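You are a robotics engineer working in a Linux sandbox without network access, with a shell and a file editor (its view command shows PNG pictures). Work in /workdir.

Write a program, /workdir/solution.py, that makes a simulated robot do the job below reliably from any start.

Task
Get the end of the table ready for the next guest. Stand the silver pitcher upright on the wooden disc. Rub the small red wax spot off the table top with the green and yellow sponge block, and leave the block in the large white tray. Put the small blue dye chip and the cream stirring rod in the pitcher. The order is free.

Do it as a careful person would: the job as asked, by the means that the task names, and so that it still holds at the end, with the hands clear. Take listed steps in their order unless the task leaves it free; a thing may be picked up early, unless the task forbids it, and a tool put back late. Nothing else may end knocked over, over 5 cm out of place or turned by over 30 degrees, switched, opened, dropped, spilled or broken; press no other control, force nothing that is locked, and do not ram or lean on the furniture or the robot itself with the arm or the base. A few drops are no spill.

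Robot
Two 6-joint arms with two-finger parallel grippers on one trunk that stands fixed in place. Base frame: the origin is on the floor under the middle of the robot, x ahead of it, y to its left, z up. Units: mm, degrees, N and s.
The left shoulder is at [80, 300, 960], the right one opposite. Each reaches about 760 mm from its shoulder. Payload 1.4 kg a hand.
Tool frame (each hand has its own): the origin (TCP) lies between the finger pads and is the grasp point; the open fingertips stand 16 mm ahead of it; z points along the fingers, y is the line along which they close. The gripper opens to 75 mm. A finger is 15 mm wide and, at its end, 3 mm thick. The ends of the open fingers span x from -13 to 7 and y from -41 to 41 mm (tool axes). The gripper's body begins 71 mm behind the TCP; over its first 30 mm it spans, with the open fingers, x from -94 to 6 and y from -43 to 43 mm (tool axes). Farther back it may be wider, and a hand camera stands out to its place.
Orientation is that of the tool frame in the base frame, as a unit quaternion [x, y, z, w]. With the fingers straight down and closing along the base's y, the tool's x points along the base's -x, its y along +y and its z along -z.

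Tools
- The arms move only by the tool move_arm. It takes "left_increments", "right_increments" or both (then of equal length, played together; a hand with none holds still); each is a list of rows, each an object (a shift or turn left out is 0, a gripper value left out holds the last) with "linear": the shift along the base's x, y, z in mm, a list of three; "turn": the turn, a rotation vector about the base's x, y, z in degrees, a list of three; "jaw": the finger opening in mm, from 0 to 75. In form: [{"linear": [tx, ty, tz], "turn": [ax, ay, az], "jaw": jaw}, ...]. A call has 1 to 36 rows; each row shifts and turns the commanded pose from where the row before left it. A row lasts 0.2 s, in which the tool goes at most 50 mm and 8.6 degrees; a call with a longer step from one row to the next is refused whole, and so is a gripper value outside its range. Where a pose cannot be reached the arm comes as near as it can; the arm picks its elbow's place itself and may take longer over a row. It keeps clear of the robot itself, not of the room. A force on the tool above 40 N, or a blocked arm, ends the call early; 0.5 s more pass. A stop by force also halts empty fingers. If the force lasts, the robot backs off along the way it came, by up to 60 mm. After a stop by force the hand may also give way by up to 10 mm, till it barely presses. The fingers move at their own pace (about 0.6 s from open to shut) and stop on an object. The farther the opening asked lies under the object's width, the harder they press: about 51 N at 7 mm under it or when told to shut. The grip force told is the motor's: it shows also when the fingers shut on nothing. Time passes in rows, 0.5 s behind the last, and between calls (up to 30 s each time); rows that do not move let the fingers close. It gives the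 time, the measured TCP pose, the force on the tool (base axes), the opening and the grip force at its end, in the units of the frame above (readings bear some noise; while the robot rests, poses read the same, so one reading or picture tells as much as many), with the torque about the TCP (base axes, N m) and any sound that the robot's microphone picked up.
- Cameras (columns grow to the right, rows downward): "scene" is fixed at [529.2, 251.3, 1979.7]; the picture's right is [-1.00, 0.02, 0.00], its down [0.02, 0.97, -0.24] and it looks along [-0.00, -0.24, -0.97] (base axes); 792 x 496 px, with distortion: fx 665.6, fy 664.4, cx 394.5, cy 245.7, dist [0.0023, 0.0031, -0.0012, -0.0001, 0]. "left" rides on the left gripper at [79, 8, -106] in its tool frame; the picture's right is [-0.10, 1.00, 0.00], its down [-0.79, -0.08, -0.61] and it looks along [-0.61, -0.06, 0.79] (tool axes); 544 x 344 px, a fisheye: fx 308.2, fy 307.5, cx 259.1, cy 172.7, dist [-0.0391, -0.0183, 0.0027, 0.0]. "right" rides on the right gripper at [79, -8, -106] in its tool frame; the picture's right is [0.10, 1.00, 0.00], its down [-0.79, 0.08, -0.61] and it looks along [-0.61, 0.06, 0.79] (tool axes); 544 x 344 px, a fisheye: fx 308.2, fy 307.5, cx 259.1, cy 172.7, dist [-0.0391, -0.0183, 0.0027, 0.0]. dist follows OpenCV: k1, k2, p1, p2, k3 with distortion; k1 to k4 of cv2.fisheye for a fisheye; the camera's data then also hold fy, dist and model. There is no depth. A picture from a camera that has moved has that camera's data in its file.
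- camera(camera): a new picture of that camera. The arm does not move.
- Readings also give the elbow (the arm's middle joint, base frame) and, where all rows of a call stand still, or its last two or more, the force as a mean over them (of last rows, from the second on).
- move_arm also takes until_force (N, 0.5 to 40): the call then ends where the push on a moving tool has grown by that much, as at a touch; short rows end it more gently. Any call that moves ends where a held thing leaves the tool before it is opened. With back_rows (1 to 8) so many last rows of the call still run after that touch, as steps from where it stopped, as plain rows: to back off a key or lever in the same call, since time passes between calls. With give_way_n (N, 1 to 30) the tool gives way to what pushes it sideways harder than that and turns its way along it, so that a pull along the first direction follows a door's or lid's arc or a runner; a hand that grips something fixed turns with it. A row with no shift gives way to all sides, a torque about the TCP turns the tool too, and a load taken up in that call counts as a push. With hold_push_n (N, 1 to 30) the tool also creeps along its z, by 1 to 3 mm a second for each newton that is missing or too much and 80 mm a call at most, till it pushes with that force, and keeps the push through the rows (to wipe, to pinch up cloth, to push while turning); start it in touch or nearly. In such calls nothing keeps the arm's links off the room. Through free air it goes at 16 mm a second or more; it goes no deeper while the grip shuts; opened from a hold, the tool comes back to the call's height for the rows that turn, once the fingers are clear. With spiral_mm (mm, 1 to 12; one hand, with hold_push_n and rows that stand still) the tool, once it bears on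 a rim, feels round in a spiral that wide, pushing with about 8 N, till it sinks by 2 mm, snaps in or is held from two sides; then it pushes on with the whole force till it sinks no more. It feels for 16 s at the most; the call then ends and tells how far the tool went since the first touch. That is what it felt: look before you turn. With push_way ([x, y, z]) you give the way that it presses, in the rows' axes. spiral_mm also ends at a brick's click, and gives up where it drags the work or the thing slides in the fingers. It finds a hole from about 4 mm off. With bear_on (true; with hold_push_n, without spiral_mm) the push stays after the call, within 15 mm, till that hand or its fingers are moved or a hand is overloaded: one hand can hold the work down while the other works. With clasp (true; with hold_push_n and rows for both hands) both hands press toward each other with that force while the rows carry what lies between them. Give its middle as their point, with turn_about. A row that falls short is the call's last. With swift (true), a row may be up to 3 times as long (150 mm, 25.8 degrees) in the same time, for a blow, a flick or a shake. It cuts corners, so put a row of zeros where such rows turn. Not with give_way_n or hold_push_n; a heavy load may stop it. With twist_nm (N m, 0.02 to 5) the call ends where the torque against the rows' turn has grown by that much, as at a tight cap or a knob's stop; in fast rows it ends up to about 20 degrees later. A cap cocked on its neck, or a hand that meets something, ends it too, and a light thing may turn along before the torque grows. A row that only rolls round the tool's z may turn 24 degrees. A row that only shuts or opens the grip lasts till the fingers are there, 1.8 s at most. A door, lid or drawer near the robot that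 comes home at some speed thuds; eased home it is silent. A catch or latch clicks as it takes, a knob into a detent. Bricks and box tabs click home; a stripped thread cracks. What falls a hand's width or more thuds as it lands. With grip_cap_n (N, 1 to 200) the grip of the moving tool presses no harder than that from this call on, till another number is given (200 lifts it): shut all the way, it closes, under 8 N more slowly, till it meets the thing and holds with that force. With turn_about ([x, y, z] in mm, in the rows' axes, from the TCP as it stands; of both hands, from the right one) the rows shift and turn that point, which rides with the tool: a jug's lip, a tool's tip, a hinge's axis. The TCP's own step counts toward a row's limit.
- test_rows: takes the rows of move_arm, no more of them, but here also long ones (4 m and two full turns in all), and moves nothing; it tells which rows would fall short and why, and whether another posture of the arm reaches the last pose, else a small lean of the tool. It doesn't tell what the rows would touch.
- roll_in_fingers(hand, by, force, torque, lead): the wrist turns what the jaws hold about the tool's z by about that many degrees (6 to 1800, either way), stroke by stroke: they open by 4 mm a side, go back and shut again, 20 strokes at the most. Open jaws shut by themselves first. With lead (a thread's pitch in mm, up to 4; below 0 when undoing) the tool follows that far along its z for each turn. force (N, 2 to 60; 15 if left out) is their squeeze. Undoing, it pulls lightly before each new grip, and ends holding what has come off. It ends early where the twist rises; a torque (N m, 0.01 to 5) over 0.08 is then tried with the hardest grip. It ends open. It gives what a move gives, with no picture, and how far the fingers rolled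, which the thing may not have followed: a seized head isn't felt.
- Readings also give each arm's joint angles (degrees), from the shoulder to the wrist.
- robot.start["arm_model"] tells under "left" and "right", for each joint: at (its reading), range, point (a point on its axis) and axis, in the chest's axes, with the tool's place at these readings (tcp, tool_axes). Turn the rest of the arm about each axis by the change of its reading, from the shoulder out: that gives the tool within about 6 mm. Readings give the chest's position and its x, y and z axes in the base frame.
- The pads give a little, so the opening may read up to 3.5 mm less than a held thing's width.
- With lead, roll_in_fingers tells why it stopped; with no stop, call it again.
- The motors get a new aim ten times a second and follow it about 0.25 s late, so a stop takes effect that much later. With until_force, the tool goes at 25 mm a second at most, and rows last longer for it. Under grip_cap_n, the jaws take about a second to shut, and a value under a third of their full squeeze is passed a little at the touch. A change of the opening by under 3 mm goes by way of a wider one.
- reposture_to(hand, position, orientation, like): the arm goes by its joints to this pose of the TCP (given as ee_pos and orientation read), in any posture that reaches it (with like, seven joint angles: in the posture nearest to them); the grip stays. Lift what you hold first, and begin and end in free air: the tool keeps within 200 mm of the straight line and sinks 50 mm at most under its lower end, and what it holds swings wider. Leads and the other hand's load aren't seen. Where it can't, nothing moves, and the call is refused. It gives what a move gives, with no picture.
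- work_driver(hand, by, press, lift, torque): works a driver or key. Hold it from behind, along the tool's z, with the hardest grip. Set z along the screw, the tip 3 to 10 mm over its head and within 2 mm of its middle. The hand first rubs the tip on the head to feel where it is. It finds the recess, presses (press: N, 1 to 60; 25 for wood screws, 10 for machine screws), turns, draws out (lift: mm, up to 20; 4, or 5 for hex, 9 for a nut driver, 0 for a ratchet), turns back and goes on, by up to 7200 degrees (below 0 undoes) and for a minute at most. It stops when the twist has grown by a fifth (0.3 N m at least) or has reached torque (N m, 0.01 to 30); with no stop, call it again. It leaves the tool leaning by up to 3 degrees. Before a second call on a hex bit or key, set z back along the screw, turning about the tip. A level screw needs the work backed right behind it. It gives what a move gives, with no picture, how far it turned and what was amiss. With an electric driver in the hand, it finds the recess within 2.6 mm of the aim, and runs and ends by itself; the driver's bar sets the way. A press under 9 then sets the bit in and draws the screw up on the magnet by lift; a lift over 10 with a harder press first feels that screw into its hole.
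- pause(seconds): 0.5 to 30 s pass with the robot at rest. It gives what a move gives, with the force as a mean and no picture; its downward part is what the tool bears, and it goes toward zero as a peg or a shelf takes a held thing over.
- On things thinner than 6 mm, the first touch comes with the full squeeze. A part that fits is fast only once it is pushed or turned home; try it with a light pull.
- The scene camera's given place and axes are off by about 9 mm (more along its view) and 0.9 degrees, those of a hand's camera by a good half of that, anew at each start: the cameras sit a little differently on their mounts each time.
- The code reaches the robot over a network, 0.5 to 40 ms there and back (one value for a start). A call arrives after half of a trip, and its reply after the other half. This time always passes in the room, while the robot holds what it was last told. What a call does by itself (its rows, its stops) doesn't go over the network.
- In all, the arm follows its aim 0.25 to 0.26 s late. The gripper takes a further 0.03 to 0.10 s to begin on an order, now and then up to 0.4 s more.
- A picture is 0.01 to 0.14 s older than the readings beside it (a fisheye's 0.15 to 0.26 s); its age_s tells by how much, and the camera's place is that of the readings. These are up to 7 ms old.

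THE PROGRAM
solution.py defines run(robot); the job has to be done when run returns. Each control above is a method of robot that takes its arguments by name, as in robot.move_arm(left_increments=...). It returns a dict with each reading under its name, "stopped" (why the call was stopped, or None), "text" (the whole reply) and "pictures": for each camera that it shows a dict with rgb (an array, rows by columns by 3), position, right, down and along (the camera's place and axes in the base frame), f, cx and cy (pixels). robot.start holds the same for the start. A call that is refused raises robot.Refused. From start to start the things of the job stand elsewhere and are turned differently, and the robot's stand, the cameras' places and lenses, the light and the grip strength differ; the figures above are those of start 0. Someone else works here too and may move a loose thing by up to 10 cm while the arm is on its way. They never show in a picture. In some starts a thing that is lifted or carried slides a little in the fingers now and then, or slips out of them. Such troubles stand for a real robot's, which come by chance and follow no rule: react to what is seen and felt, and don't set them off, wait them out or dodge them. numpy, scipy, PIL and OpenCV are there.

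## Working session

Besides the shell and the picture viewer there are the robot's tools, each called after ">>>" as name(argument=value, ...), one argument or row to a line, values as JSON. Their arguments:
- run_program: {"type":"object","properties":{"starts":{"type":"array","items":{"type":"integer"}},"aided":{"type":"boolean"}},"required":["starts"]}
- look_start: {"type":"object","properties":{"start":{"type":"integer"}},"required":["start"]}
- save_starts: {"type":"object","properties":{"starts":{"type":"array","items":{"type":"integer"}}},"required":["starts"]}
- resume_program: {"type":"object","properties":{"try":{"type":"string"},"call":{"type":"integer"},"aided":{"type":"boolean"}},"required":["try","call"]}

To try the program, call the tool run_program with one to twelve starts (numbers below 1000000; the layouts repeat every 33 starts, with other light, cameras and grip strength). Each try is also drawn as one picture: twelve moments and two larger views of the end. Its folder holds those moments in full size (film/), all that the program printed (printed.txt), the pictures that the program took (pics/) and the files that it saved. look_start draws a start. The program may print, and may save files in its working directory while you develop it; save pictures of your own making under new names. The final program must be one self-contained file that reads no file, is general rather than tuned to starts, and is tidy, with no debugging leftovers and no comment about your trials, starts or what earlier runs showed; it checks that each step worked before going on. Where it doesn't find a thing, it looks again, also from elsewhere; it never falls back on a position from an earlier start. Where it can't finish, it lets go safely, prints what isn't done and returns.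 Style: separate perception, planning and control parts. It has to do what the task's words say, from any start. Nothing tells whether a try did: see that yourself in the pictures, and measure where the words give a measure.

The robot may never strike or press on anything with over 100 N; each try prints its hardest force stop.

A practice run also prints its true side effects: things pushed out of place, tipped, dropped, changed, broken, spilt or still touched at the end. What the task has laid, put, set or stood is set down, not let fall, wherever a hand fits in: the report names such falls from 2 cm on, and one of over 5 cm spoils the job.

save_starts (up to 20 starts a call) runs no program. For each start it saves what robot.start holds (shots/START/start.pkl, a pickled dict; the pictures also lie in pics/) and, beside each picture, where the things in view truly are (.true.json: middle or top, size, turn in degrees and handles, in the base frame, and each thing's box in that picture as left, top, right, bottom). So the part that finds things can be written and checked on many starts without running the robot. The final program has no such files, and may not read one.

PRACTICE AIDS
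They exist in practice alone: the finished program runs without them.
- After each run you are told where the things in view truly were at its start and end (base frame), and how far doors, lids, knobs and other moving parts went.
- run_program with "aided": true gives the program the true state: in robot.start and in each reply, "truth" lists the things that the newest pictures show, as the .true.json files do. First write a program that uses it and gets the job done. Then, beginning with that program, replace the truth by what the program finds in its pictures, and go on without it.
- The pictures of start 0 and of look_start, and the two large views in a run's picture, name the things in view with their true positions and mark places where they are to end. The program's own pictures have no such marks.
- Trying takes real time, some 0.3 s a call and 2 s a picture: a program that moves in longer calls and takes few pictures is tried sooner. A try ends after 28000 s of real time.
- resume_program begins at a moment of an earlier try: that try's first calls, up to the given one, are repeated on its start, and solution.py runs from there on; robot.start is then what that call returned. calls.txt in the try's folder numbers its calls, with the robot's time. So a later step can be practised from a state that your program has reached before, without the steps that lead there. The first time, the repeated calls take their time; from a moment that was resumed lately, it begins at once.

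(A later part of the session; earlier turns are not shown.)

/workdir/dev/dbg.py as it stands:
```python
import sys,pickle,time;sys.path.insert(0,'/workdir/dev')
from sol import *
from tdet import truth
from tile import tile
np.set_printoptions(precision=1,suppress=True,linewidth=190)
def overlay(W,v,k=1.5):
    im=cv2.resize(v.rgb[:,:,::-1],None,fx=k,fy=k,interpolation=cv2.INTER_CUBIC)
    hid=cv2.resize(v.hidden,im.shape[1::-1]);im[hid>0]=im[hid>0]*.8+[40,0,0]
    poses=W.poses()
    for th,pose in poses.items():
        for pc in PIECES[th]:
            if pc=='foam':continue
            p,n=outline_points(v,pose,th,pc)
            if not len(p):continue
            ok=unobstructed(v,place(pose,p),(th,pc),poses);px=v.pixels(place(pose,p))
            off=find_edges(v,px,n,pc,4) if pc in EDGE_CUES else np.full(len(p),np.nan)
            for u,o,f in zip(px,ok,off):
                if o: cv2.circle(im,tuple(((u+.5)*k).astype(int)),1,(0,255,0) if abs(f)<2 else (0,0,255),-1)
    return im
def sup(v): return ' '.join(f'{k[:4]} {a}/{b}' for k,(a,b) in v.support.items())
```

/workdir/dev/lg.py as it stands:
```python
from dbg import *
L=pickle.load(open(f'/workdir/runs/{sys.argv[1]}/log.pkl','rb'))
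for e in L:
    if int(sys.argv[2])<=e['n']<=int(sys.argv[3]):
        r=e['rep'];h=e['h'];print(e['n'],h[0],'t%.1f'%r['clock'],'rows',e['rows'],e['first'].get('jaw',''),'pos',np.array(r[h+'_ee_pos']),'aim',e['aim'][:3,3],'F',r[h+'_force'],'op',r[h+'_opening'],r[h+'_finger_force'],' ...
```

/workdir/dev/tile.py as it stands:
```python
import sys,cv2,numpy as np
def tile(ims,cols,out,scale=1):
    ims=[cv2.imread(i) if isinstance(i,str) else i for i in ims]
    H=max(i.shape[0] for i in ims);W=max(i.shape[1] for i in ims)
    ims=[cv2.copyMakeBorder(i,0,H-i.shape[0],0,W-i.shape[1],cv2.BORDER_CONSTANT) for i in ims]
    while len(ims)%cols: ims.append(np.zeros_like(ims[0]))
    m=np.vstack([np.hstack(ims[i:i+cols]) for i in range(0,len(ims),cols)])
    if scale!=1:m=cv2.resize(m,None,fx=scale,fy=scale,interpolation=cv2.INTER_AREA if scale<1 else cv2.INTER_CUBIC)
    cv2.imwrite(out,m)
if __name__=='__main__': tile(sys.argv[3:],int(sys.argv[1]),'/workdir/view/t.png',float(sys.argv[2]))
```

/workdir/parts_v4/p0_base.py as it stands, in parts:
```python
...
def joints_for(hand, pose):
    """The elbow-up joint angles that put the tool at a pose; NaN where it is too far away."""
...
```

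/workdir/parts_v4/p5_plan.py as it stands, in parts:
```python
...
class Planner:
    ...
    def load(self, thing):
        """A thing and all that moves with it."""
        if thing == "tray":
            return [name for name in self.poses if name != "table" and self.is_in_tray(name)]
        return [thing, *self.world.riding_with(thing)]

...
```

```bash
cd /workdir && cat parts/p0_base.py
```

```text
"""Gets the end of the table ready for the next guest.

The wax spot is rubbed off with the sponge, the sponge is left in the tray, the dye chip and the
stirring rod go into the pitcher, and the pitcher is stood on the wooden disc.

Parts: geometry, perception, planning, control, and the job itself.  Units are mm, degrees and N.
"""
import copy
import itertools
from collections import namedtuple
from contextlib import contextmanager

import cv2
import numpy as np
from scipy.spatial import ConvexHull
from scipy.spatial.transform import Rotation

# ======================================================================================
# Geometry: frames, the arms and the shapes of the things
# ======================================================================================

UP = np.array([0.0, 0.0, 1.0])
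SIDE = {"left": 1, "right": -1}


def turn(axis, degrees):
    """Rotation matrices about the x, y or z axis (0, 1, 2); degrees may be an array."""
    angle = np.radians(np.asarray(degrees, float))
    i, j = (axis + 1) % 3, (axis + 2) % 3
    matrix = np.zeros(angle.shape + (3, 3))
    matrix[..., axis, axis] = 1
    matrix[..., i, i] = matrix[..., j, j] = np.cos(angle)
    matrix[..., j, i] = np.sin(angle)
    matrix[..., i, j] = -np.sin(angle)
    return matrix


def frame(position=(0, 0, 0), axes=None):
    """Homogeneous frames from positions and rotation matrices."""
    position = np.asarray(position, float)
    axes = np.eye(3) if axes is None else np.asarray(axes, float)
    result = np.zeros(np.broadcast_shapes(position.shape[:-1], axes.shape[:-2]) + (4, 4))
    result[..., :3, :3], result[..., :3, 3], result[..., 3, 3] = axes, position, 1
    return result


def inverse(pose):
    axes = np.swapaxes(pose[..., :3, :3], -1, -2)
    return frame(-(axes @ pose[..., :3, 3:])[..., 0], axes)


def place(pose, points):
    """Points given in a frame, expressed in its parent."""
    return points @ np.swapaxes(pose[..., :3, :3], -1, -2) + pose[..., None, :3, 3]


def shifted(pose, shift):
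    result = np.array(pose, float)
    result[..., :3, 3] += shift
    return result


def standing(x, y, z, yaw=0.0):
    """The frame of an upright thing."""
    return frame(np.stack(np.broadcast_arrays(x, y, z), -1), turn(2, yaw))


def heading(vector):
    return np.degrees(np.arctan2(vector[..., 1], vector[..., 0]))


def yaw_of(pose):
    return heading(pose[..., :3, 0])


def wrap(degrees):
    return (degrees + 180) % 360 - 180


def unit(vector):
    return vector / (np.linalg.norm(vector, axis=-1, keepdims=True) + 1e-12)


def dot(a, b):
    return (a * b).sum(-1, keepdims=True)


def from_rotvec(degrees):
    return Rotation.from_rotvec(degrees, degrees=True).as_matrix()


def to_rotvec(axes):
    return Rotation.from_matrix(axes).as_rotvec(degrees=True)


def gap_between(a, b):
    """How far apart two frames are: (mm, degrees)."""
    trace = np.einsum("...ij,...ij", a[..., :3, :3], b[..., :3, :3])
    return (np.linalg.norm(a[..., :3, 3] - b[..., :3, 3], axis=-1),
            np.degrees(np.arccos(np.clip((trace - 1) / 2, -1, 1))))


def between(a, b, shares):
    """Frames on the straight way from one frame to another."""
    shares = np.asarray(shares, float)[:, None]
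    return frame(a[:3, 3] + shares * (b - a)[:3, 3],
                 from_rotvec(shares * to_rotvec(b[:3, :3] @ a[:3, :3].T)) @ a[:3, :3])


def tilt_of(pose):
    return np.degrees(np.arccos(np.clip(pose[..., 2, 2], -1, 1)))


def flat_distance(a, b):
    return np.linalg.norm(a[..., :2, 3] - b[..., :2, 3], axis=-1)


UPPER_ARM = np.array([0.0, 0.0, 264.0])
FOREARM = np.array([245.0, 0.0, 60.0])
WRIST_DROP = 74.0
WRIST_TO_TCP = np.array([44.0, 0.0, 166.3])
FINGERS_DOWN = np.diag([-1.0, 1.0, -1.0])
JOINT_LOW = np.array([-148.0, -88.0, 2.0, -88.0, 2.0, -118.0])
JOINT_HIGH = np.array([173.0, 118.0, 175.0, 88.0, 178.0, 118.0])
STRAIGHT_ELBOW = np.degrees(np.arctan2(FOREARM[2], FOREARM[0]))
FULL_OPENING = 75.0
FINGERTIP = 16.0


def arm_base(hand):
    return np.array([60.0, 300.0 * SIDE[hand], 960.0])


def arm_chain(hand, joints):
    """The tool's frame, and a point on each joint's axis with the axis itself."""
    q, s = np.asarray(joints, float), SIDE[hand]
    axes = turn(2, -s * q[..., 0])
    pitch_axis = axes[..., 1]
    shoulder = arm_base(hand) + 20.0 * axes[..., 0]
    axes = axes @ turn(1, q[..., 1])
    elbow = shoulder + axes @ UPPER_ARM
    axes = axes @ turn(1, q[..., 2] - 90)
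    knuckle = elbow + axes @ FOREARM
    axes = axes @ turn(1, q[..., 3] - 90)
    wrist = knuckle - WRIST_DROP * axes[..., 2]
    swing_axis = s * axes[..., 0]
    axes = axes @ turn(0, s * (q[..., 4] - 90)) @ turn(2, s * q[..., 5]) @ FINGERS_DOWN
    points = np.stack([arm_base(hand) + 0 * wrist, shoulder, elbow, knuckle, wrist, wrist], -2)
    spin = np.stack([-s * UP + 0 * wrist, pitch_axis, pitch_axis, pitch_axis, swing_axis, -s * axes[..., 2]], -2)
    return frame(wrist + axes @ WRIST_TO_TCP, axes), points, spin


def tool_pose(hand, joints):
    return arm_chain(hand, joints)[0]


def joints_for(hand, pose):
    """The elbow-up joint angles that put the tool at a pose; NaN where it is too far away."""
    s, axes = SIDE[hand], pose[..., :3, :3]
    wrist = pose[..., :3, 3] - axes @ WRIST_TO_TCP - arm_base(hand)
    yaw = heading(wrist)
    m = turn(2, -yaw) @ axes @ FINGERS_DOWN
    pitch = np.arctan2(m[..., 0, 2], m[..., 2, 2])
    swing = np.degrees(np.arcsin(np.clip(-m[..., 1, 2], -1, 1)))
    roll = np.degrees(np.arctan2(m[..., 1, 0], m[..., 1, 1]))
    out = np.hypot(wrist[..., 0], wrist[..., 1]) - 20.0 + WRIST_DROP * np.sin(pitch)
    up = wrist[..., 2] + WRIST_DROP * np.cos(pitch)
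    a, b = np.linalg.norm(UPPER_ARM), np.linalg.norm(FOREARM)
    cosine = (out ** 2 + up ** 2 - a * a - b * b) / (2 * a * b)
    bend = np.arccos(np.where(np.abs(cosine) <= 1, cosine, np.nan))
    shoulder = np.degrees(np.arctan2(out, up) - np.arctan2(b * np.sin(bend), a + b * np.cos(bend)))
    elbow = np.degrees(bend) + STRAIGHT_ELBOW
    return np.stack([-s * yaw, shoulder, elbow, np.degrees(pitch) - shoulder - elbow + 180,
                     90 + s * swing, s * roll], -1)


def aimed_tool(hand, position, pitch, roll=0.0, swing=0.0):
    """A tool pose whose fingers lean outward, away from the arm's base, by pitch."""
    position = np.asarray(position, float)
    axes = turn(2, heading(position - arm_base(hand))) @ turn(1, -np.asarray(pitch)) @ turn(0, swing)
    return frame(position, axes @ turn(2, roll) @ FINGERS_DOWN)


def ring(length, width, corner, z, count=4):
    """The outline of a rounded rectangle at a height, anticlockwise."""
    points = []
    for quarter, (sx, sy) in enumerate([(1, 1), (-1, 1), (-1, -1), (1, -1)]):
        for angle in (quarter + np.linspace(0, 1, count)) * np.pi / 2:
            points.append([sx * (length / 2 - corner) + corner * np.cos(angle),
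                           sy * (width / 2 - corner) + corner * np.sin(angle), z])
    return np.array(points)


def circle(radius, z, count=48):
    angle = np.arange(count) * 2 * np.pi / count
    return np.stack([radius * np.cos(angle), radius * np.sin(angle), np.full(count, float(z))], 1)


def box(xs, ys, zs):
    return np.array(list(itertools.product(xs, ys, zs)), float)


def rod_axis(xs):
    return np.array([[x, 0, ROD_AXIS_Z + ROD_SLOPE * x] for x in xs])


def leaning_rod(tip_x, gap):
    """The rod in the pitcher's frame, with its thin end on the floor and its knob a gap above the rim at +x."""
    tip = np.stack(np.broadcast_arrays(tip_x, 0, 3 + ROD_THIN + gap / 2), -1)
    to_rim = np.array([PITCHER_RADIUS, 0, PITCHER_HEIGHT]) - tip
    rise = np.arctan2(to_rim[..., 2], to_rim[..., 0]) + np.arcsin((ROD_THICK + gap) / np.linalg.norm(to_rim, axis=-1))
    return frame(tip, turn(1, -np.degrees(rise - ROD_SLOPE))) @ frame(-rod_axis([-ROD_HALF + ROD_THIN])[0])


def rod_piece(radius, start, end):
    return np.vstack([circle(radius, x, 12)[:, [2, 0, 1]] + [0, 0, ROD_AXIS_Z + ROD_SLOPE * x] for x in (start, end)])


# Each thing's frame lies under its middle, on what it stands on.  The table's is the middle of its near
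# edge with x along its length; x points to the pitcher's handle and to the rod's thick end.
TABLE_Z, TABLE_WIDTH, TABLE_LENGTH, TABLE_THICKNESS = 900.0, 576.0, 1600.0, 30.0
TRAY_LENGTH, TRAY_WIDTH, TRAY_HEIGHT, TRAY_FLOOR, TRAY_SLOPE = 422.0, 236.0, 40.0, 4.0, 17.0
PITCHER_RADIUS, PITCHER_LIP, PITCHER_HEIGHT = 59.5, 62.0, 112.0
HANDLE_X, HANDLE_Z, HANDLE_HALF_WIDTH = (106.5, 117.5), (23.0, 100.5), 10.0
DISC_RADIUS, DISC_HEIGHT = 60.0, 14.0
SPONGE_LENGTH, SPONGE_WIDTH, SPONGE_HEIGHT = 90.0, 60.0, 32.0
CHIP_LENGTH, CHIP_WIDTH, CHIP_HEIGHT = 30.0, 20.5, 11.5
ROD_HALF, ROD_NECK, ROD_THIN, ROD_THICK, ROD_AXIS_Z, ROD_SLOPE = 90.0, 33.0, 4.0, 8.0, 7.0, 0.033
JAR_RADIUS, JAR_HEIGHT, WICK_RADIUS, WICK_HEIGHT = 26.0, 50.0, 20.0, 122.0
WAX_RADIUS = 25.0
MASSES = {"tray": 0.6, "pitcher": 0.3, "jar": 0.2}

CHIP_FACE = np.array([[1, 0, 0], [0, 1, 0], [-1, 0, 0], [0, -1, 0]]) * [CHIP_LENGTH / 2, CHIP_WIDTH / 2, 0]

# The convex pieces of each thing, as their corner points.
PIECES = {
    "table": {"table": box((0, TABLE_LENGTH), (-TABLE_WIDTH / 2, TABLE_WIDTH / 2), (0,))},
    "tray": {"tray": np.vstack([ring(TRAY_LENGTH + 3, TRAY_WIDTH + 5, 30, TRAY_HEIGHT),
                                ring(TRAY_LENGTH + 3, TRAY_WIDTH + 5, 30, TRAY_HEIGHT - 4),
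                                ring(TRAY_LENGTH - 2 * TRAY_SLOPE, TRAY_WIDTH - 2 * TRAY_SLOPE, 15, 1)])},
    "pitcher": {"body": np.vstack([circle(PITCHER_RADIUS, 3), circle(PITCHER_LIP, PITCHER_HEIGHT)]),
                "grip": box(HANDLE_X, (-HANDLE_HALF_WIDTH, HANDLE_HALF_WIDTH), HANDLE_Z),
                "bar": box((PITCHER_RADIUS, HANDLE_X[1]), (-HANDLE_HALF_WIDTH, HANDLE_HALF_WIDTH),
                           (HANDLE_Z[1] - 12, HANDLE_Z[1]))},
    "disc": {"disc": np.vstack([circle(DISC_RADIUS, 3), circle(DISC_RADIUS, DISC_HEIGHT)])},
    "sponge": {"scourer": np.vstack([ring(SPONGE_LENGTH + 1, SPONGE_WIDTH + 1, 7, z) for z in (25, SPONGE_HEIGHT)]),
               "foam": np.vstack([ring(SPONGE_LENGTH, SPONGE_WIDTH, 8, z) for z in (0, 25)])},
    "chip": {"chip": np.vstack([CHIP_FACE, CHIP_FACE + [0, 0, CHIP_HEIGHT]])},
    "rod": {"shaft": rod_piece(ROD_THIN, -ROD_HALF, ROD_NECK), "knob": rod_piece(ROD_THICK, ROD_NECK, ROD_HALF)},
    "jar": {"jar": np.vstack([circle(JAR_RADIUS, 0, 16), circle(JAR_RADIUS, JAR_HEIGHT, 16)])},
}

# A finger's sections along the tool's z: how far it reaches toward -x, and how thick it is.
FINGER_Z = np.array([16.0, 8.0, 0.0, -10.0, -20.0, -30.0, -40.0, -50.0, -65.0])
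FINGER_BACK = np.array([-9.0, -15.0, -22.0, -31.0, -40.0, -51.0, -67.0, -96.0, -97.0])
FINGER_THICKNESS = np.array([3.0, 4.5, 6.0, 8.0, 12.0, 16.0, 20.0, 25.0, 26.0])
FINGER_FRONT = 6.0


def finger_points(opening, side):
    """Points on one finger's surface, in the tool's frame."""
    return (FINGER + [0, opening / 2, 0]) * [1, side, 1]


def finger_section(z):
    back, thickness = (np.interp(-z, -FINGER_Z, values) for values in (FINGER_BACK, FINGER_THICKNESS))
    return box(np.linspace(back, FINGER_FRONT, int((FINGER_FRONT - back) / (6 if z > -25 else 11)) + 2),
               (0, thickness), (z,))


FINGER = np.vstack([finger_section(z) for z in (16, 11, 6, 0, -6, -12, -19, -26, -34, -42, -50, -60)])
PALM = np.vstack([box(np.linspace(-94, 6, 9), np.linspace(-43, 43, 8), (-71,)),
                  box(np.linspace(-94, 6, 7), (-43, 43), (-86, -100)), box((-94, 6), (-22, 0, 22), (-86, -100))])
MOTORS = np.vstack([circle(radius, z, 10) + [-44, 0, 0] for radius, z in ((30, -115), (34, -140), (38, -180))])
CAMERA_ARM = np.vstack([box((10, 25, 40, 55), (-8, 8), (-106,)), box((70, 102), (-20, 0, 20), (-114,)),
                        box((86,), (-20, 0, 20), (-98, -130))])
```

```bash
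cd /workdir && cat runs/019_start3084/printed.txt | cut -c1-220 | head -30; grep -n "NOTICED" -B14 -A6 runs/019_start3084/full.txt | cut -c1-260 | head -70
```

```text
STEP #14 t33 sponge>wax>table 0.3 r/10
STEP #45 t99 tray>table 0.1 r/23
STEP #66 t149 sponge>tray 0.3 r/10
STEP #92 t200 pitcher>table 0.3 r/48+10
STEP #122 t275 tray>table 0.2 r/27
STEP #139 t312 chip>pitcher 0.2 l/22
STEP #166 t370 rod>pitcher 0.4 l/24
STEP #196 t431 pitcher>disc 0.0 r/62H
   NOTICED disc (['disc'], False) look 70 pit(-8,-4,-6)tilt 1/1 dis(-25,-11,-1) tra(-10,-1,1) rod(-4,-4,-6) spo(-9,0,-0) jar(-7,0,0)
   NOTICED disc (['disc'], False) look 72 pit(-7,-3,-1)tilt 1/1 dis(-7,-3,-1) tra(-10,-1,1) rod(-5,-3,-1) spo(-9,0,-0) jar(-7,0,0)
   NOTICED disc ([], True) look 76 pit(-7,-2,0)tilt 1/1 dis(0,-0,-1) tra(-10,-1,1) rod(-4,-3,0) spo(-9,0,-0) jar(-7,0,0)
   RECOVER #222 the disc does not show in its place
STEP #235 t499 pitcher>disc 0.0 l/55H
The job is done. t=553 cpu 148
102-  63 #196 t431 scene tabl 109/110 disc 34/38 pitc 50/53 spon 34/34 tray 73/76 rod 11/18 | pit(-6,1,-0) dis(-6,-3,-1) tra(-10,-1,1) rod(5,6,3) spo(-10,-0,-0) jar(-8,-0,0)
103-   after: pit(-6,1,-0) dis(-6,-3,-1) tra(-10,-1,1) rod(-5,2,-1) spo(-10,-0,-0) jar(-7,0,0) inside {'rod', 'chip'} wax 0 
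104-STEP #196 t431 pitcher>disc 0.0 r/62H
105-  64 #199 t439 right tabl 20/24 disc 6/13 pitc 54/57 spon 20/20 tray 28/33 rod 4/14 | pit(-6,0,-0) dis(-6,-3,-1) tra(-10,-1,1) rod(-4,1,-1) spo(-10,-0,-0) jar(-7,0,0)
106-  65 #200 t439 scene tabl 109/111 disc 34/38 pitc 49/53 spon 34/34 tray 73/76 rod 12/16 | pit(-6,1,-0) dis(-6,-3,-1) tra(-10,-1,1) rod(-4,1,-1) spo(-10,-0,-0) jar(-7,0,0)
107-  66 #202 t442 right tabl 14/32 disc 7/12 pitc 66/79 spon 7/7 tray 14/23 rod 1/4 | pit(-6,0,-0) dis(-6,-3,-1) tra(-10,-0,1) rod(-4,1,-1) spo(-10,-0,-0) jar(-7,1,0)
108-  67 #203 t442 scene tabl 106/108 disc 35/38 pitc 47/53 spon 34/34 tray 74/76 rod 11/16 | pit(-6,1,-0) dis(-6,-3,-1) tra(-10,-1,1) rod(-3,1,-1) spo(-10,-0,-0) jar(-7,0,0)
109-     grip err [ 0.6 -0.9 -0.5] 0.2 force [-2.4 -3.2 -1.3]
110-  68 #211 t454 right tabl 6/27 disc 7/10 tray 12/21 pitc 64/76 | pit(-8,-1,-2)tilt 2/1 dis(-6,-3,-1) tra(-10,-0,1) rod(-5,-1,-2) spo(-9,0,-0) jar(-7,0,0)
111-     held pitcher 19.4 51.7 [ 1.7  0.1 -2.6 -0.   0.3  0.2]
112-  69 #213 t460 right tabl 2/25 disc 0/5 tray 2/26 pitc 75/78 | pit(-10,-4,-8)tilt 1/1 dis(-6,-3,-1) tra(-10,-0,1) rod(-7,-4,-8) spo(-9,0,-0) jar(-7,0,0)
113-     held pitcher 19.4 52.4 [ 3.  -0.2 -3.2 -0.  -0.   0.3]
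114-  70 #214 t460 scene tabl 105/105 disc 29/31 spon 34/34 tray 73/76 rod 9/16 pitc 34/38 | pit(-8,-4,-7)tilt 1/1 dis(-6,-3,-1) tra(-10,-1,1) rod(-4,-5,-8) spo(-9,0,-0) jar(-7,0,0)
115-     held pitcher 19.4 52.4 [ 2.  -0.1 -3.  -0.5 -0.1  0.4]
116:   NOTICED disc (['disc'], False) look 70 pit(-8,-4,-6)tilt 1/1 dis(-25,-11,-1) tra(-10,-1,1) rod(-4,-4,-6) spo(-9,0,-0) jar(-7,0,0)
117-  71 #215 t460 right tabl 24/25 disc 14/14 tray 15/24 pitc 75/79 | pit(-8,-3,-1)tilt 1/1 dis(-8,-3,-1) tra(-10,-0,1) rod(-6,-4,-1) spo(-9,0,-0) jar(-7,0,0)
118-     held pitcher 19.4 52.4 [ 3.2 -0.3 -4.  -0.2 -0.5  0.3]
119-  72 #216 t460 scene tabl 105/105 disc 29/31 spon 34/34 tray 73/76 rod 9/16 pitc 32/34 | pit(-7,-3,-1)tilt 1/1 dis(-7,-3,-1) tra(-10,-1,1) rod(-5,-3,-1) spo(-9,0,-0) jar(-7,0,0)
120-     held pitcher 19.4 52.4 [ 2.7 -0.7 -3.9 -0.5 -0.7  0.4]
121:   NOTICED disc (['disc'], False) look 72 pit(-7,-3,-1)tilt 1/1 dis(-7,-3,-1) tra(-10,-1,1) rod(-5,-3,-1) spo(-9,0,-0) jar(-7,0,0)
122-  73 #218 t465 right tabl 25/25 disc 8/15 tray 18/23 pitc 75/79 | pit(-7,-3,1)tilt 1/1 dis(-7,-3,-1) tra(-10,-1,1) rod(-4,-4,1) spo(-9,0,-0) jar(-7,0,0)
123-     held pitcher 19.4 52.2 [ 3.6 -0.6 -4.3 -0.5 -0.7  0.4]
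124-  74 #219 t465 scene tabl 105/105 disc 29/30 spon 34/34 tray 74/77 rod 9/16 pitc 32/35 | pit(-7,-3,1)tilt 2/1 dis(-7,-3,-1) tra(-10,-1,1) rod(-4,-3,1) spo(-9,0,-0) jar(-7,0,0)
125-     held pitcher 19.4 52.2 [ 3.9 -1.2 -4.2 -0.6 -0.7  0.5]
126-  75 #221 t469 right tabl 24/24 disc 7/16 pitc 73/79 | pit(-8,-2,0)tilt 1/1 dis(0,-0,-1) tra(-10,-1,1) rod(-6,-2,0) spo(-9,0,-0) jar(-7,0,0)
127-     held pitcher 19.4 51.5 [ 4.  -0.7 -4.9 -0.3 -1.1  0.5]
128-  76 #222 t469 scene tabl 103/103 disc 3/9 spon 34/34 tray 74/77 rod 7/15 pitc 34/35 | pit(-7,-2,0)tilt 1/1 dis(0,-0,-1) tra(-10,-1,1) rod(-4,-3,0) spo(-9,0,-0) jar(-7,0,0)
129-     held pitcher 19.4 51.5 [ 3.6 -0.5 -4.9 -0.7 -1.2  0.4]
130:   NOTICED disc ([], True) look 76 pit(-7,-2,0)tilt 1/1 dis(0,-0,-1) tra(-10,-1,1) rod(-4,-3,0) spo(-9,0,-0) jar(-7,0,0)
131-With the pitcher: the disc does not show in its place.
132-   RECOVER #222 the disc does not show in its place
133-  77 #225 t480 right tabl 35/49 disc 20/24 spon 5/5 tray 8/22 pitc 73/79 | pit(-7,-1,-0)tilt 2/3 dis(0,-0,-1) tra(-10,-1,1) rod(-5,-3,-0) spo(-9,0,-0) jar(-7,0,0)
134-     held pitcher 19.4 52.2 [ 4.3 -0.7 -5.2 -0.4 -1.3  0.5]
135-  78 #226 t480 scene tabl 108/109 disc 36/38 spon 34/34 tray 74/77 rod 6/15 pitc 31/34 | pit(-7,-2,-0)tilt 1/3 dis(-4,-1,-1) tra(-10,-1,1) rod(-4,-3,0) spo(-9,0,-0) jar(-7,0,0)
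136-     held pitcher 19.4 52.2 [ 4.  -0.9 -5.2 -1.2 -1.5  0.5]
```

```bash
cd /workdir/dev && python3 lg.py 019_start14242 200 220 | cut -c1-220; grep -n "NOTE" ../runs/019_start14242/full.txt | cut -c1-400;  python3 lg.py 013_start11272 112 122 | cut -c1-220; grep -n "NOTE" ../runs/013_start11272/full.txt | cut -c1-400
```

```text
200 l t428.3 rows 4  pos [436.9 211.4 930.8] aim [435.8 210.6 932.9] F [0.5, 0.0, 0.2] op 15.1 37.9 lean 7.4 
201 l t430.2 rows 7  pos [426.4 213.1 952.7] aim [437.  210.7 933. ] F [1.2, -0.1, -0.8] op 15.1 38.5 lean 7.3 
203 l t435.8 rows 21  pos [ 589.4  200.8 1153.6] aim [428.2 213.5 959.8] F [-5.3, 0.1, -2.1] op 15.1 38.5 lean 57.7 
206 l t442.1 rows 17  pos [ 698.5  211.4 1221.3] aim [ 592.8  200.7 1153.8] F [-7.3, 0.4, -3.5] op 15.1 38.2 lean 94.4 
209 l t445.2 rows 4  pos [ 700.7  214.1 1202.2] aim [ 701.8  211.5 1218.1] F [6.3, -0.5, 2.3] op 15.1 38.7 lean 92.5 
210 l t446.7 rows 5  pos [ 698.8  215.3 1208.5] aim [ 695.1  216.9 1218.5] F [4.9, -0.5, -0.5] op 15.1 38.7 lean 93.5 
211 l t448.6 rows 4  pos [ 695.7  214.2 1218.4] aim [ 694.6  218.3 1222.5] F [-1.2, -0.5, -0.7] op 15.1 38.5 lean 94.4 stopped in row 4 (left hand): the arm was blocked; the commanded pose is now the measured one
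212 l t450.1 rows 5  pos [ 691.1  214.7 1245.7] aim [ 695.7  214.2 1218.4] F [-6.8, -0.1, -3.4] op 15.1 38.5 lean 96.2 
213 l t457.3 rows 31  pos [466.5 157.6 961.1] aim [ 694.8  214.5 1237.8] F [-1.0, -0.5, -0.1] op 15.1 38.7 lean 7.5 
216 l t460.1 rows 4  pos [469.5 154.  961.3] aim [466.8 157.1 956.9] F [-2.9, 1.5, 0.0] op 15.1 38.7 lean 7.9 
217 l t461.4 rows 4  pos [469.5 153.8 958.2] aim [470.5 152.  955. ] F [-4.0, 1.2, -1.8] op 15.1 38.0 lean 7.3 
218 l t462.9 rows 5  pos [474.8 155.  946.6] aim [472.3 153.  953.8] F [-0.7, -0.4, 1.5] op 15.1 38.4 lean 8.1 
219 l t464.3 rows 4  pos [473.4 155.7 943.6] aim [474.  154.7 939. ] F [2.7, -0.8, 1.3] op 15.1 37.6 lean 7.8 
220 l t465.6 rows 4  pos [472.2 156.3 936.4] aim [473.4 156.5 942.9] F [4.1, -2.1, 0.2] op 15.1 38.4 lean 7.6 
117:   #211 NOTE stopped in row 4 (left hand): the arm was blocked; the commanded pose is now the measured one 
114 l t267.7 rows 7  pos [ 358.7 -196.5 1024.4] aim [ 361.9 -198.9 1022.6] F [-2.8, 4.6, -1.5] op 46.1 0.0 lean 70.4 
115 l t269.6 rows 7  pos [ 374.3 -210.4 1015.4] aim [ 378.3 -211.3 1012.1] F [-2.9, 3.8, -0.1] op 46.1 0.0 lean 70.8 
116 l t271.0 rows 4  pos [ 375.8 -209.2 1012.6] aim [ 377.2 -208.1 1004.2] F [-0.9, 0.8, 1.4] op 46.1 0.2 lean 70.4 
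117 l t272.7 rows 5  pos [ 375.6 -209.8 1013.6] aim [ 376.9 -208.5 1011.9] F [-0.5, -2.3, 1.0] op 19.6 59.6 lean 70.6 
118 l t275.4 rows 8  pos [ 371.1 -202.8 1031.6] aim [ 375.9 -209.9 1084.4] F [-0.4, 0.1, -0.7] op 19.6 60.3 lean 70.6 stopped in row 8 (left hand): the arm was blocked; the commanded pose is now the measured one
119 l t277.4 rows 5  pos [ 367.3 -196.7 1021.9] aim [ 376.9 -207.9 1095.1] F [-0.2, -0.2, -1.4] op 19.6 59.9 lean 67.0 stopped in row 5 (left hand): the arm was blocked; the commanded pose is now the measured one
120 l t279.3 rows 4  pos [ 366.8 -196.  1022.4] aim [ 374.  -204.3 1073.7] F [-0.1, -0.3, -0.1] op 19.6 60.7 lean 66.4 stopped in row 4 (left hand): the arm was blocked; the commanded pose is now the measured one
121 l t281.4 rows 8  pos [ 364.5 -194.8 1012.6] aim [ 367.2 -195.4 1020.7] F [-1.6, 2.8, 1.8] op 19.6 60.0 lean 64.8 
122 l t283.1 rows 5  pos [ 360.  -188.6  987. ] aim [ 365.3 -194.5 1011.5] F [-0.4, 0.2, 2.8] op 45.7 0.0 lean 60.3 
58:   #118 NOTE stopped in row 8 (left hand): the arm was blocked; the commanded pose is now the measured one stops so far: 1 / stopped in row 8 (left hand): the arm was blocked; the commanded pose is now the measured one
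61:   #119 NOTE stopped in row 5 (left hand): the arm was blocked; the commanded pose is now the measured one stops so far: 2 / stopped in row 5 (left hand): the arm was blocked; the commanded pose is now the measured one
63:   #120 NOTE stopped in row 4 (left hand): the arm was blocked; the commanded pose is now the measured one stops so far: 3 / stopped in row 4 (left hand): the arm was blocked; the commanded pose is now the measured one
65:   #121 NOTE None stops so far: 3
66:   #122 NOTE None stops so far: 3
67:   #123 NOTE None stops so far: 3
68:   #124 NOTE None stops so far: 3
69:   #125 NOTE None stops so far: 3
71:   #127 NOTE None stops so far: 3
74:   #128 NOTE None stops so far: 3
75:   #129 NOTE None stops so far: 3
78:   #132 NOTE None stops so far: 3
81:   #135 NOTE None stops so far: 3
82:   #136 NOTE None stops so far: 3
83:   #137 NOTE None stops so far: 3
84:   #138 NOTE None stops so far: 3
85:   #139 NOTE None stops so far: 3
86:   #140 NOTE None stops so far: 3
88:   #141 NOTE None stops so far: 3
89:   #142 NOTE None stops so far: 3
90:   #143 NOTE None stops so far: 3
91:   #144 NOTE None stops so far: 3
96:   #147 NOTE None stops so far: 3
101:   #150 NOTE None stops so far: 3
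102:   #151 NOTE None stops so far: 3
103:   #152 NOTE None stops so far: 3
104:   #153 NOTE None stops so far: 3
105:   #154 NOTE None stops so far: 3
106:   #155 NOTE None stops so far: 3
107:   #156 NOTE None stops so far: 3
108:   #157 NOTE None stops so far: 3
110:   #159 NOTE None stops so far: 3
114:   #161 NOTE None stops so far: 3
115:   #162 NOTE None stops so far: 3
118:   #165 NOTE None stops so far: 3
121:   #168 NOTE None stops so far: 3
122:   #169 NOTE None stops so far: 3
124:   #170 NOTE None stops so far: 3
125:   #171 NOTE None stops so far: 3
126:   #172 NOTE None stops so far: 3
129:   #174 NOTE None stops so far: 3
134:   #177 NOTE None stops so far: 3
139:   #180 NOTE None stops so far: 3
140:   #181 NOTE None stops so far: 3
141:   #182 NOTE None stops so far: 3
142:   #183 NOTE None stops so far: 3
143:   #184 NOTE None stops so far: 3
144:   #185 NOTE None stops so far: 3
145:   #186 NOTE None stops so far: 3
146:   #187 NOTE None stops so far: 3
147:   #188 NOTE None stops so far: 3
148:   #189 NOTE None stops so far: 3
149:   #190 NOTE None stops so far: 3
150:   #191 NOTE None stops so far: 3
154:   #193 NOTE None stops so far: 3
155:   #194 NOTE None stops so far: 3
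158:   #197 NOTE None stops so far: 3
161:   #200 NOTE None stops so far: 3
162:   #201 NOTE None stops so far: 3
163:   #202 NOTE None stops so far: 3
164:   #203 NOTE None stops so far: 3
165:   #204 NOTE None stops so far: 3
166:   #205 NOTE None stops so far: 3
167:   #206 NOTE None stops so far: 3
168:   #207 NOTE None stops so far: 3
170:   #208 NOTE None stops so far: 3
171:   #209 NOTE None stops so far: 3
172:   #210 NOTE None stops so far: 3
173:   #211 NOTE None stops so far: 3
174:   #212 NOTE None stops so far: 3
177:   #214 NOTE None stops so far: 3
182:   #217 NOTE None stops so far: 3
187:   #220 NOTE None stops so far: 3
188:   #221 NOTE None stops so far: 3
189:   #222 NOTE None stops so far: 3
190:   #223 NOTE None stops so far: 3
191:   #224 NOTE None stops so far: 3
192:   #225 NOTE None stops so far: 3
193:   #226 NOTE None stops so far: 3
194:   #227 NOTE None stops so far: 3
195:   #228 NOTE None stops so far: 3
196:   #229 NOTE None stops so far: 3
197:   #230 NOTE None stops so far: 3
200:   #231 NOTE None stops so far: 3
201:   #232 NOTE None stops so far: 3
202:   #233 NOTE None stops so far: 3
205:   #235 NOTE None stops so far: 3
208:   #236 NOTE None stops so far: 3
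209:   #237 NOTE None stops so far: 3
212:   #240 NOTE None stops so far: 3
215:   #243 NOTE None stops so far: 3
216:   #244 NOTE None stops so far: 3
217:   #245 NOTE stopped in row 3 (left hand): the force on the tool passed its limit at 40 N (the readings are from after the stop); the commanded pose is now the measured one stops so far: 4, the hardest at 40 N / stopped in row 3 (left hand): the force on the tool passed its limit at 40 N (the readings are from after the stop); the commanded pose is now the measured one
220:   #246 NOTE None stops so far: 4, the hardest at 40 N
221:   #247 NOTE None stops so far: 4, the hardest at 40 N
222:   #248 NOTE None stops so far: 4, the hardest at 40 N
227:   #250 NOTE None stops so far: 4, the hardest at 40 N
228:   #251 NOTE None stops so far: 4, the hardest at 40 N
231:   #254 NOTE None stops so far: 4, the hardest at 40 N
234:   #257 NOTE None stops so far: 4, the hardest at 40 N
235:   #258 NOTE None stops so far: 4, the hardest at 40 N
236:   #259 NOTE None stops so far: 4, the hardest at 40 N
238:   #260 NOTE None stops so far: 4, the hardest at 40 N
239:   #261 NOTE None stops so far: 4, the hardest at 40 N
240:   #262 NOTE None stops so far: 4, the hardest at 40 N
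241:   #263 NOTE None stops so far: 4, the hardest at 40 N
248:   #267 NOTE None stops so far: 4, the hardest at 40 N
256:   #270 NOTE None stops so far: 4, the hardest at 40 N
257:   #271 NOTE None stops so far: 4, the hardest at 40 N
262:   #274 NOTE None stops so far: 4, the hardest at 40 N
263:   #275 NOTE None stops so far: 4, the hardest at 40 N
264:   #276 NOTE None stops so far: 4, the hardest at 40 N
265:   #277 NOTE None stops so far: 4, the hardest at 40 N
266:   #278 NOTE None stops so far: 4, the hardest at 40 N
267:   #279 NOTE None stops so far: 4, the hardest at 40 N
268:   #280 NOTE None stops so far: 4, the hardest at 40 N
269:   #281 NOTE None stops so far: 4, the hardest at 40 N
273:   #283 NOTE None stops so far: 4, the hardest at 40 N
274:   #284 NOTE None stops so far: 4, the hardest at 40 N
277:   #287 NOTE None stops so far: 4, the hardest at 40 N
280:   #290 NOTE None stops so far: 4, the hardest at 40 N
281:   #291 NOTE None stops so far: 4, the hardest at 40 N
282:   #292 NOTE None stops so far: 4, the hardest at 40 N
283:   #293 NOTE None stops so far: 4, the hardest at 40 N
284:   #294 NOTE None stops so far: 4, the hardest at 40 N
286:   #295 NOTE None stops so far: 4, the hardest at 40 N
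287:   #296 NOTE None stops so far: 4, the hardest at 40 N
288:   #297 NOTE None stops so far: 4, the hardest at 40 N
291:   #299 NOTE None stops so far: 4, the hardest at 40 N
296:   #302 NOTE None stops so far: 4, the hardest at 40 N
301:   #305 NOTE None stops so far: 4, the hardest at 40 N
302:   #306 NOTE None stops so far: 4, the hardest at 40 N
303:   #307 NOTE None stops so far: 4, the hardest at 40 N
304:   #308 NOTE None stops so far: 4, the hardest at 40 N
305:   #309 NOTE None stops so far: 4, the hardest at 40 N
306:   #310 NOTE None stops so far: 4, the hardest at 40 N
307:   #311 NOTE None stops so far: 4, the hardest at 40 N
308:   #312 NOTE None stops so far: 4, the hardest at 40 N
309:   #313 NOTE None stops so far: 4, the hardest at 40 N
310:   #314 NOTE None stops so far: 4, the hardest at 40 N
```

```bash
cd /workdir/dev && cat > jl.py <<'EOF'
from dbg import *
L=pickle.load(open(f'/workdir/runs/{sys.argv[1]}/log.pkl','rb'))
for e in L:
    if int(sys.argv[2])<=e['n']<=int(sys.argv[3]):
        r=e['rep'];h=e['h'];print(e['n'],h[0],'rows',e['rows'],'q',np.delete(r[h+'_joint angles'],2),'wanted',e['wanted'],'aim before',joints_for(h,e['aim']),'trim',e['trim'],r['stopped'] and 'STOP')
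EOF
python3 jl.py 019_start14242 203 213; python3 jl.py 013_start11272 116 121; python3 - <<'EOF'
from dbg import *
st=pickle.load(open('/workdir/shots/0/start.pkl','rb'))
for j in st['arm_model']['left']['joints'] if 'joints' in st['arm_model']['left'] else [st['arm_model']['left']]: print(j)
EOF
```

```text
203 l rows 21 q [ 3.4 20.5 63.3 39.  80.3 67.2] wanted [ 3.5 20.6 63.5 38.7 80.4 67.2] aim before [  7.   12.4  96.3  63.1  90.2 108.5] trim [-0.1 -0.1 -0.2  0.2 -0.1 -0.1] None
206 l rows 17 q [ 1.6 33.8 56.5 -4.8 74.3 37.9] wanted [ 1.4 34.2 56.3 -4.4 74.3 37.9] aim before [ 3.2 21.1 62.8 38.5 79.9 66.8] trim [-0.1 -0.1 -0.1  0.  -0.1 -0.1] None
209 l rows 4 q [ 1.3 33.8 59.2 -5.5 74.1 37.8] wanted [ 1.3 32.8 59.3 -6.5 74.3 37.8] aim before [ 1.5 34.7 55.7 -4.8 73.9 37.5] trim [-0.1  0.1 -0.2  0.2 -0.1 -0.1] None
210 l rows 5 q [ 1.2 33.1 59.8 -6.4 74.4 37.5] wanted [ 1.3 32.9 59.4 -6.5 74.3 37.8] aim before [ 1.  32.3 59.7 -6.7 73.9 37.4] trim [-0.1 -0.3 -0.1 -0.2 -0.  -0.1] None
211 l rows 4 q [ 1.4 32.5 59.4 -6.4 74.5 37.8] wanted [ 1.3 32.7 59.4 -6.5 74.6 37.8] aim before [ 1.1 32.  59.8 -7.1 74.6 37.5] trim [-0.1 -0.5 -0.3 -0.3 -0.1  0.1] STOP
212 l rows 5 q [ 1.3 32.5 54.5 -3.4 74.5 37.8] wanted [ 1.4 33.4 54.5 -2.4 74.5 37.8] aim before [ 1.4 32.5 59.4 -6.4 74.5 37.8] trim [-0.1 -0.5 -0.3 -0.3 -0.1  0.1] None
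213 l rows 31 q [ 14.9  26.8  75.8  70.7  93.4 103.5] wanted [ 14.8  26.8  75.8  70.   92.9 103.5] aim before [ 1.3 33.5 53.6 -2.2 74.4 37.9] trim [-0.  -0.1 -0.3  0.2 -0.1  0.1] None
116 l rows 4 q [ 63.2  29.3  86.7  -5.  111.3  11.3] wanted [ 63.3  29.3  86.8  -5.  111.5  11.2] aim before [ 63.1  30.   86.9  -4.9 111.3  11.2] trim [-0.1  0.1  0.  -0.1  0.2 -0.2] None
117 l rows 5 q [ 63.3  29.3  86.7  -5.1 111.4  11.1] wanted [ 63.2  29.3  86.7  -5.  111.3  11.3] aim before [ 63.2  29.5  86.7  -5.1 111.6  11. ] trim [-0.   0.2  0.  -0.1  0.3 -0.3] None
118 l rows 8 q [ 63.5  26.8  86.2  -2.1 112.   11.3] wanted [ 63.5  26.4  86.3  -2.5 111.8  11.3] aim before [ 63.7  24.6  84.7  -7.1 113.   11.3] trim [-0.   0.2  0.  -0.1  0.3 -0.3] STOP
119 l rows 5 q [ 63.5  27.   85.1   2.7 111.6  11.6] wanted [ 63.5  26.2  83.7   1.  112.   11.3] aim before [ 63.5  24.4  82.1  -3.5 112.9  11. ] trim [-0.   0.2  0.  -0.1  0.3 -0.3] STOP
120 l rows 4 q [ 63.5  27.   84.6   3.9 111.5  11.6] wanted [ 63.5  26.8  84.2   3.8 111.6  11.6] aim before [ 63.5  25.   82.6  -0.6 112.5  11.3] trim [-0.   0.2  0.  -0.1  0.3 -0.3] STOP
121 l rows 8 q [ 63.5  27.5  84.8   4.7 111.1  11.9] wanted [ 63.5  27.   84.6   3.9 111.5  11.6] aim before [ 63.5  27.2  84.6   3.8 111.8  11.3] trim [-0.   0.2  0.  -0.1  0.3 -0.3] None
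{'at': [-0.04, 7.86, 0.0, 118.17, 53.32, 90.3, -0.28], 'range': [[-148.0, 173.0], [-88.0, 118.0], [0.0, 0.0], [2.0, 175.0], [-88.0, 88.0], [2.0, 178.0], [-118.0, 118.0]], 'point': [[60.0, 300.0, -40.9], [80.0, 300.0, 0.0], [80.0, 300.0, 0.0], [116.1, 300.0, 261.5], [349.5, 300.2, 166.0], [389.9, 300.2, 92.4], [350.8, 300.4, 56.7]], 'axis': [[0.0, 0.0, -1.0], [-0.0007, 1.0, 0.0], [0.0, 0.0, 0.0], [-0.0007, 1.0, 0.0], [-0.0007, 1.0, 0.0], [0.9999, 0.0007, 0.0115], [-0.0115, -0.0052, 0.9999]], 'slides': [False, False, False, False, False, False, False], 'tcp': [308.3, 301.3, -74.8], 'tool_axes': [[-0.9999, 0.0041, -0.0115], [0.0041, 1.0, 0.0052], [0.0115, 0.0052, -0.9999]]}
```

```bash
cd /workdir && cat parts/p4_space.py
```

```text
# ======================================================================================
# Planning: free space, and ways through it
# ======================================================================================

FAR = 45.0


def box_distance(points, middle, half, corner=0.0):
    """The signed distance from a box with rounded corners, in two or three dimensions."""
    beyond = np.abs(points - middle) - (np.asarray(half) - corner)
    return np.linalg.norm(np.maximum(beyond, 0), axis=-1) + np.minimum(beyond.max(-1), 0) - corner


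def segment_distance(points, start, end):
    along, offset = np.subtract(end, start), points - start
    return np.linalg.norm(offset - np.clip(offset @ along / (along @ along), 0, 1)[..., None] * along, axis=-1)


def distance_to(thing, points):
    """The signed distance of points, given in a thing's frame, from its surface."""
    if thing == "table":
        return box_distance(points, (TABLE_LENGTH / 2, 0, -200), (TABLE_LENGTH / 2, TABLE_WIDTH / 2, 200))
    if thing == "stand":
        return box_distance(points, (0, 0, 450), (135, 480, 450))
    if thing == "sponge":
        return box_distance(points, (0, 0, SPONGE_HEIGHT / 2), np.array([SPONGE_LENGTH, SPONGE_WIDTH, SPONGE_HEIGHT]) / 2)
    if thing == "chip":
        return box_distance(points, (0, 0, 0), (CHIP_LENGTH / 2, CHIP_WIDTH / 2, CHIP_HEIGHT), 6)
    if thing == "rod":
        tip, neck, end = rod_axis([-ROD_HALF + ROD_THIN, ROD_NECK + ROD_THICK, ROD_HALF - ROD_THICK])
        return np.minimum(segment_distance(points, tip, neck) - ROD_THIN, segment_distance(points, neck, end) - ROD_THICK)
    if thing == "tray":
        section = np.stack([box_distance(points[..., :2], 0, (TRAY_LENGTH / 2, TRAY_WIDTH / 2), 30), points[..., 2]], -1)
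        foot = (-TRAY_SLOPE - 2, 0)
        return np.minimum(segment_distance(section, (-4, TRAY_HEIGHT - 4), foot),
                          segment_distance(section, foot, (-TRAY_WIDTH, 0))) - TRAY_FLOOR
    section = np.stack([np.hypot(points[..., 0], points[..., 1]), points[..., 2]], -1)
    if thing in ("disc", "wax"):
        return box_distance(section, 0, (DISC_RADIUS, DISC_HEIGHT) if thing == "disc" else (WAX_RADIUS, 1))
    if thing == "jar":
        return np.minimum(box_distance(section, 0, (JAR_RADIUS + 5, JAR_HEIGHT)),
                          box_distance(section, 0, (WICK_RADIUS + 8, WICK_HEIGHT)))
    foot, (inner, outer), (low, high) = (PITCHER_RADIUS - 1.5, 1.5), HANDLE_X, HANDLE_Z
    return np.minimum.reduce([
        segment_distance(section, foot, (PITCHER_LIP - 1.5, PITCHER_HEIGHT - 1.5)) - 1.5,
        segment_distance(section, foot, (0, 1.5)) - 1.5,
        segment_distance(points, (-PITCHER_LIP, 0, PITCHER_HEIGHT - 12), (-PITCHER_LIP - 5, 0, PITCHER_HEIGHT - 4)) - 4,
        box_distance(points, ((inner + outer) / 2, 0, (low + high) / 2),
                     ((outer - inner) / 2, HANDLE_HALF_WIDTH, (high - low) / 2)),
        box_distance(points, ((PITCHER_LIP + outer) / 2, 0, high - 6), ((outer - PITCHER_LIP) / 2, HANDLE_HALF_WIDTH, 6)),
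        box_distance(points, (PITCHER_LIP + 5, 0, high - 16), (6, HANDLE_HALF_WIDTH + 2, 17))])


def padded(points, radius):
    """Spheres as rows of x, y, z and radius."""
    return np.column_stack([points, np.broadcast_to(radius, len(points))])


ROD_STATIONS = np.linspace(-ROD_HALF + ROD_THIN, ROD_HALF - ROD_THICK, 36)

# Spheres that stand for each thing while it is carried, and how far each thing extends from its origin.
BODIES = {
    "sponge": padded(box(np.linspace(-1, 1, 9), np.linspace(-1, 1, 7), (0, 1, 2))
                     * [SPONGE_LENGTH / 2, SPONGE_WIDTH / 2, SPONGE_HEIGHT / 2], 0),
    "chip": padded(PIECES["chip"]["chip"], 0),
    "rod": padded(rod_axis(ROD_STATIONS), np.where(ROD_STATIONS > ROD_NECK, ROD_THICK, ROD_THIN)),
    "pitcher": padded(np.vstack([circle(r, z, 32) for r, z in ((20, 0), (40, 0), (PITCHER_RADIUS, 0), (60, 18),
                                                               (60.5, 36), (61, 70), (PITCHER_LIP, PITCHER_HEIGHT))]
                                + [box(HANDLE_X, (-HANDLE_HALF_WIDTH, HANDLE_HALF_WIDTH), np.linspace(*HANDLE_Z, 7))]), 0),
    "tray": padded(np.vstack([padded(along_polygon(ring(TRAY_LENGTH - inset, TRAY_WIDTH - inset, 30, 0), 10)[0], z)
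                              for inset, z in ((2 * TRAY_SLOPE, 2), (TRAY_SLOPE, 20), (0, TRAY_HEIGHT - 4))]), 0),
}
EXTENT = {"table": np.inf, "stand": np.inf, "tray": 245, "pitcher": 160, "disc": 62, "jar": 130, "sponge": 64,
          "chip": 20, "rod": 92, "wax": WAX_RADIUS}


# The hand as spheres in the tool's frame, padded more where its shape and place are less sure.
HAND_BODY = np.vstack([padded(PALM, 5), padded(MOTORS, 7), padded(CAMERA_ARM, 6)])
HAND_CORNERS = np.vstack([padded(box((-94, 6), (-43, 43), (-71,)), 5), padded(CAMERA_ARM[-12:], 6)])


def finger_spheres(opening):
    fingers = np.vstack([finger_points(opening, side) for side in (1, -1)])
    return padded(fingers, np.interp(fingers[:, 2], (-60, 6), (3, 0)))


def carried_spheres(world, hand):
    """The spheres of a hand and of all that rides with it, in its tool's frame."""
    spheres = [HAND_BODY, finger_spheres(world.opening(hand))]
    for thing in world.riding_with(hand):
        relative = inverse(world.tool(hand)) @ world.pose(thing)
        spheres.append(padded(place(relative, BODIES[thing][:, :3]), BODIES[thing][:, 3]))
    return np.vstack(spheres)


class Space:
    """The room for one arm among some things, the other arm being parked."""

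    def __init__(self, world, hand, poses=None, without=()):
        self.world, self.hand = world, hand
        poses = world.poses() if poses is None else poses
        self.poses = {thing: pose for thing, pose in {**poses, "stand": np.eye(4)}.items() if thing not in without}

    def gaps(self, points, radii):
        """For each set of spheres, its least distance from the things."""
        gaps = np.full(points.shape[:-1], FAR)
        radii = np.broadcast_to(radii, gaps.shape)
        for thing, pose in self.poses.items():
            if np.isfinite(EXTENT[thing]):
                near = np.square(points - pose[:3, 3]).sum(-1) < np.square(EXTENT[thing] + FAR + radii)
            else:
                near = points[..., 2] < TABLE_Z + FAR + radii
            distance = distance_to(thing, (points[near] - pose[:3, 3]) @ pose[:3, :3]) - radii[near]
            gaps[near] = np.minimum(gaps[near], distance)
        return gaps.min(-1)

    def body_gaps(self, poses, spheres):
        """The clearance of some spheres that ride in each of some frames."""
        flat = poses.reshape(-1, 4, 4)
        gaps = [self.gaps(place(flat[i:i + 400], spheres[:, :3]), spheres[:, 3]) for i in range(0, len(flat), 400)]
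        return np.concatenate(gaps + [[]]).reshape(poses.shape[:-2])

    def arm_gaps(self, joints, spheres):
        """The clearance of the arm, and of spheres that ride with its tool, at some joint readings."""
        joints = np.nan_to_num(joints)
        centres, radii = arm_spheres(self.hand, joints)
        return np.minimum(self.body_gaps(self.world.tool_at(self.hand, joints), spheres),
                          self.gaps(centres[..., 3:, :], radii[3:] + 5))

    def route(self, start, goal):
        """Joint readings along a short and free way between two postures, or None.

        The pitcher is kept upright on it."""
        spheres, load = carried_spheres(self.world, self.hand), self.world.held(self.hand)
        grip = inverse(self.world.tool(self.hand)) @ self.world.pose(load or self.hand)
        ways = self.arcs(start, goal, grip if load == "pitcher" else None)
        tools = tool_pose(self.hand, ways)
        places = tools[..., :3, 3]
        steps = np.linalg.norm(np.diff(places, axis=1), axis=-1) + 1.5 * np.abs(np.diff(ways, axis=1)).max(-1)
        lengths = steps.sum(1) + 20 * np.maximum(6 - leeway(ways).min(1), 0)
        if load:
            lengths += 3 * (steps[:, 1::3] * self.hazard(load, tools[:, 1::3] @ grip)).sum(1)
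        ample, end_gaps = 22 if load == "pitcher" else 32, self.arm_gaps(np.array([start, goal]), spheres)
        best, least = None, np.inf
        for index in np.argsort(lengths):
            if lengths[index] >= least:
                break
            apart = np.linalg.norm(places[index, :, None] - places[index, [0, -1]], axis=-1)
            enough = (end_gaps - 2 + 0.25 * apart).min(1)
            for every in (4, 1):
                gaps = self.arm_gaps(ways[index, ::every], spheres)
                margin = gaps[gaps < enough[::every]].min(initial=ample)
                cost = lengths[index] + 20 * (ample - margin) if margin >= 7 else np.inf
                if cost >= least:
                    break
            else:
                best, least = ways[index], cost
        return best

    def hazard(self, load, poses):
        """How bad it would be if a load slipped or sagged at some poses: off the table, over a thing, or near one."""
        others, spheres = Space(self.world, None, self.poses, ["table"]), BODIES[load][::len(BODIES[load]) // 36 + 1]
        fallen = shifted(poses, (TABLE_Z - poses[..., 2:3, 3]) * UP)
        return 2 * ~over_table(self.poses["table"], poses[..., :3, 3], 25) + (others.body_gaps(fallen, spheres) < 0) + \
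            3 * (1 - others.body_gaps(poses, spheres) / FAR)

    def arcs(self, start, goal, upright):
        """Ways between two postures that bulge upward and toward the arm's base, the hand leaning more on them."""
        leans = (0, 15, 32) if upright is None else (0, 8)
        up, inward, lean, late, early = np.array(list(itertools.product(
            (0, 20, 45, 80, 130, 190), (0, 40, 100, 180), leans, (0, 0.2), (0, 0.2)))).T[..., None, None]
        time = np.linspace(0, 1, 49)[:, None]
        share = np.clip((time - late) / (1 - late - early), 0, 1)
        bulge = np.sin(np.pi / 2 * np.minimum(np.minimum(time, 1 - time) / 0.3, 1))
        tools, ends = tool_pose(self.hand, start + share * (goal - start)), tool_pose(self.hand, np.array([start, goal]))
        outward = unit((tools[..., :3, 3] - arm_base(self.hand)) * [1, 1, 0])
        tools[..., 2:3, 3] = ends[0, 2, 3] + share * (ends[1, 2, 3] - ends[0, 2, 3])
        tools[..., :3, 3] += bulge * (up * UP - inward * outward)
        turns = np.cross(outward, UP) * lean * bulge
        if upright is not None:
            first, last = (ends @ upright)[:, :3, 2]
            turns += np.degrees(np.cross((tools @ upright)[..., :3, 2], first + share * (last - first)))
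        tools[..., :3, :3] = from_rotvec(turns.reshape(-1, 3)).reshape(turns.shape + (3,)) @ tools[..., :3, :3]
        ways = joints_for(self.hand, tools)
        least = min(2, leeway(start), leeway(goal)) - 0.5
        return ways[(leeway(ways).min(1) >= least) & (np.abs(np.diff(ways, axis=1)).max((1, 2)) < 15)]


def leeway(joints):
    """How far joint readings are from the arm's limits, in degrees or in steps of 2 mm of reach."""
    bend = np.radians(np.maximum(joints[..., 2] - STRAIGHT_ELBOW, 0))
    reach = (np.linalg.norm(UPPER_ARM) + np.linalg.norm(FOREARM)) * (1 - np.cos(bend / 2))
    limits = np.minimum(joints - JOINT_LOW, JOINT_HIGH - joints).min(-1)
    return np.nan_to_num(np.minimum(limits, reach / 2), nan=-99)
```

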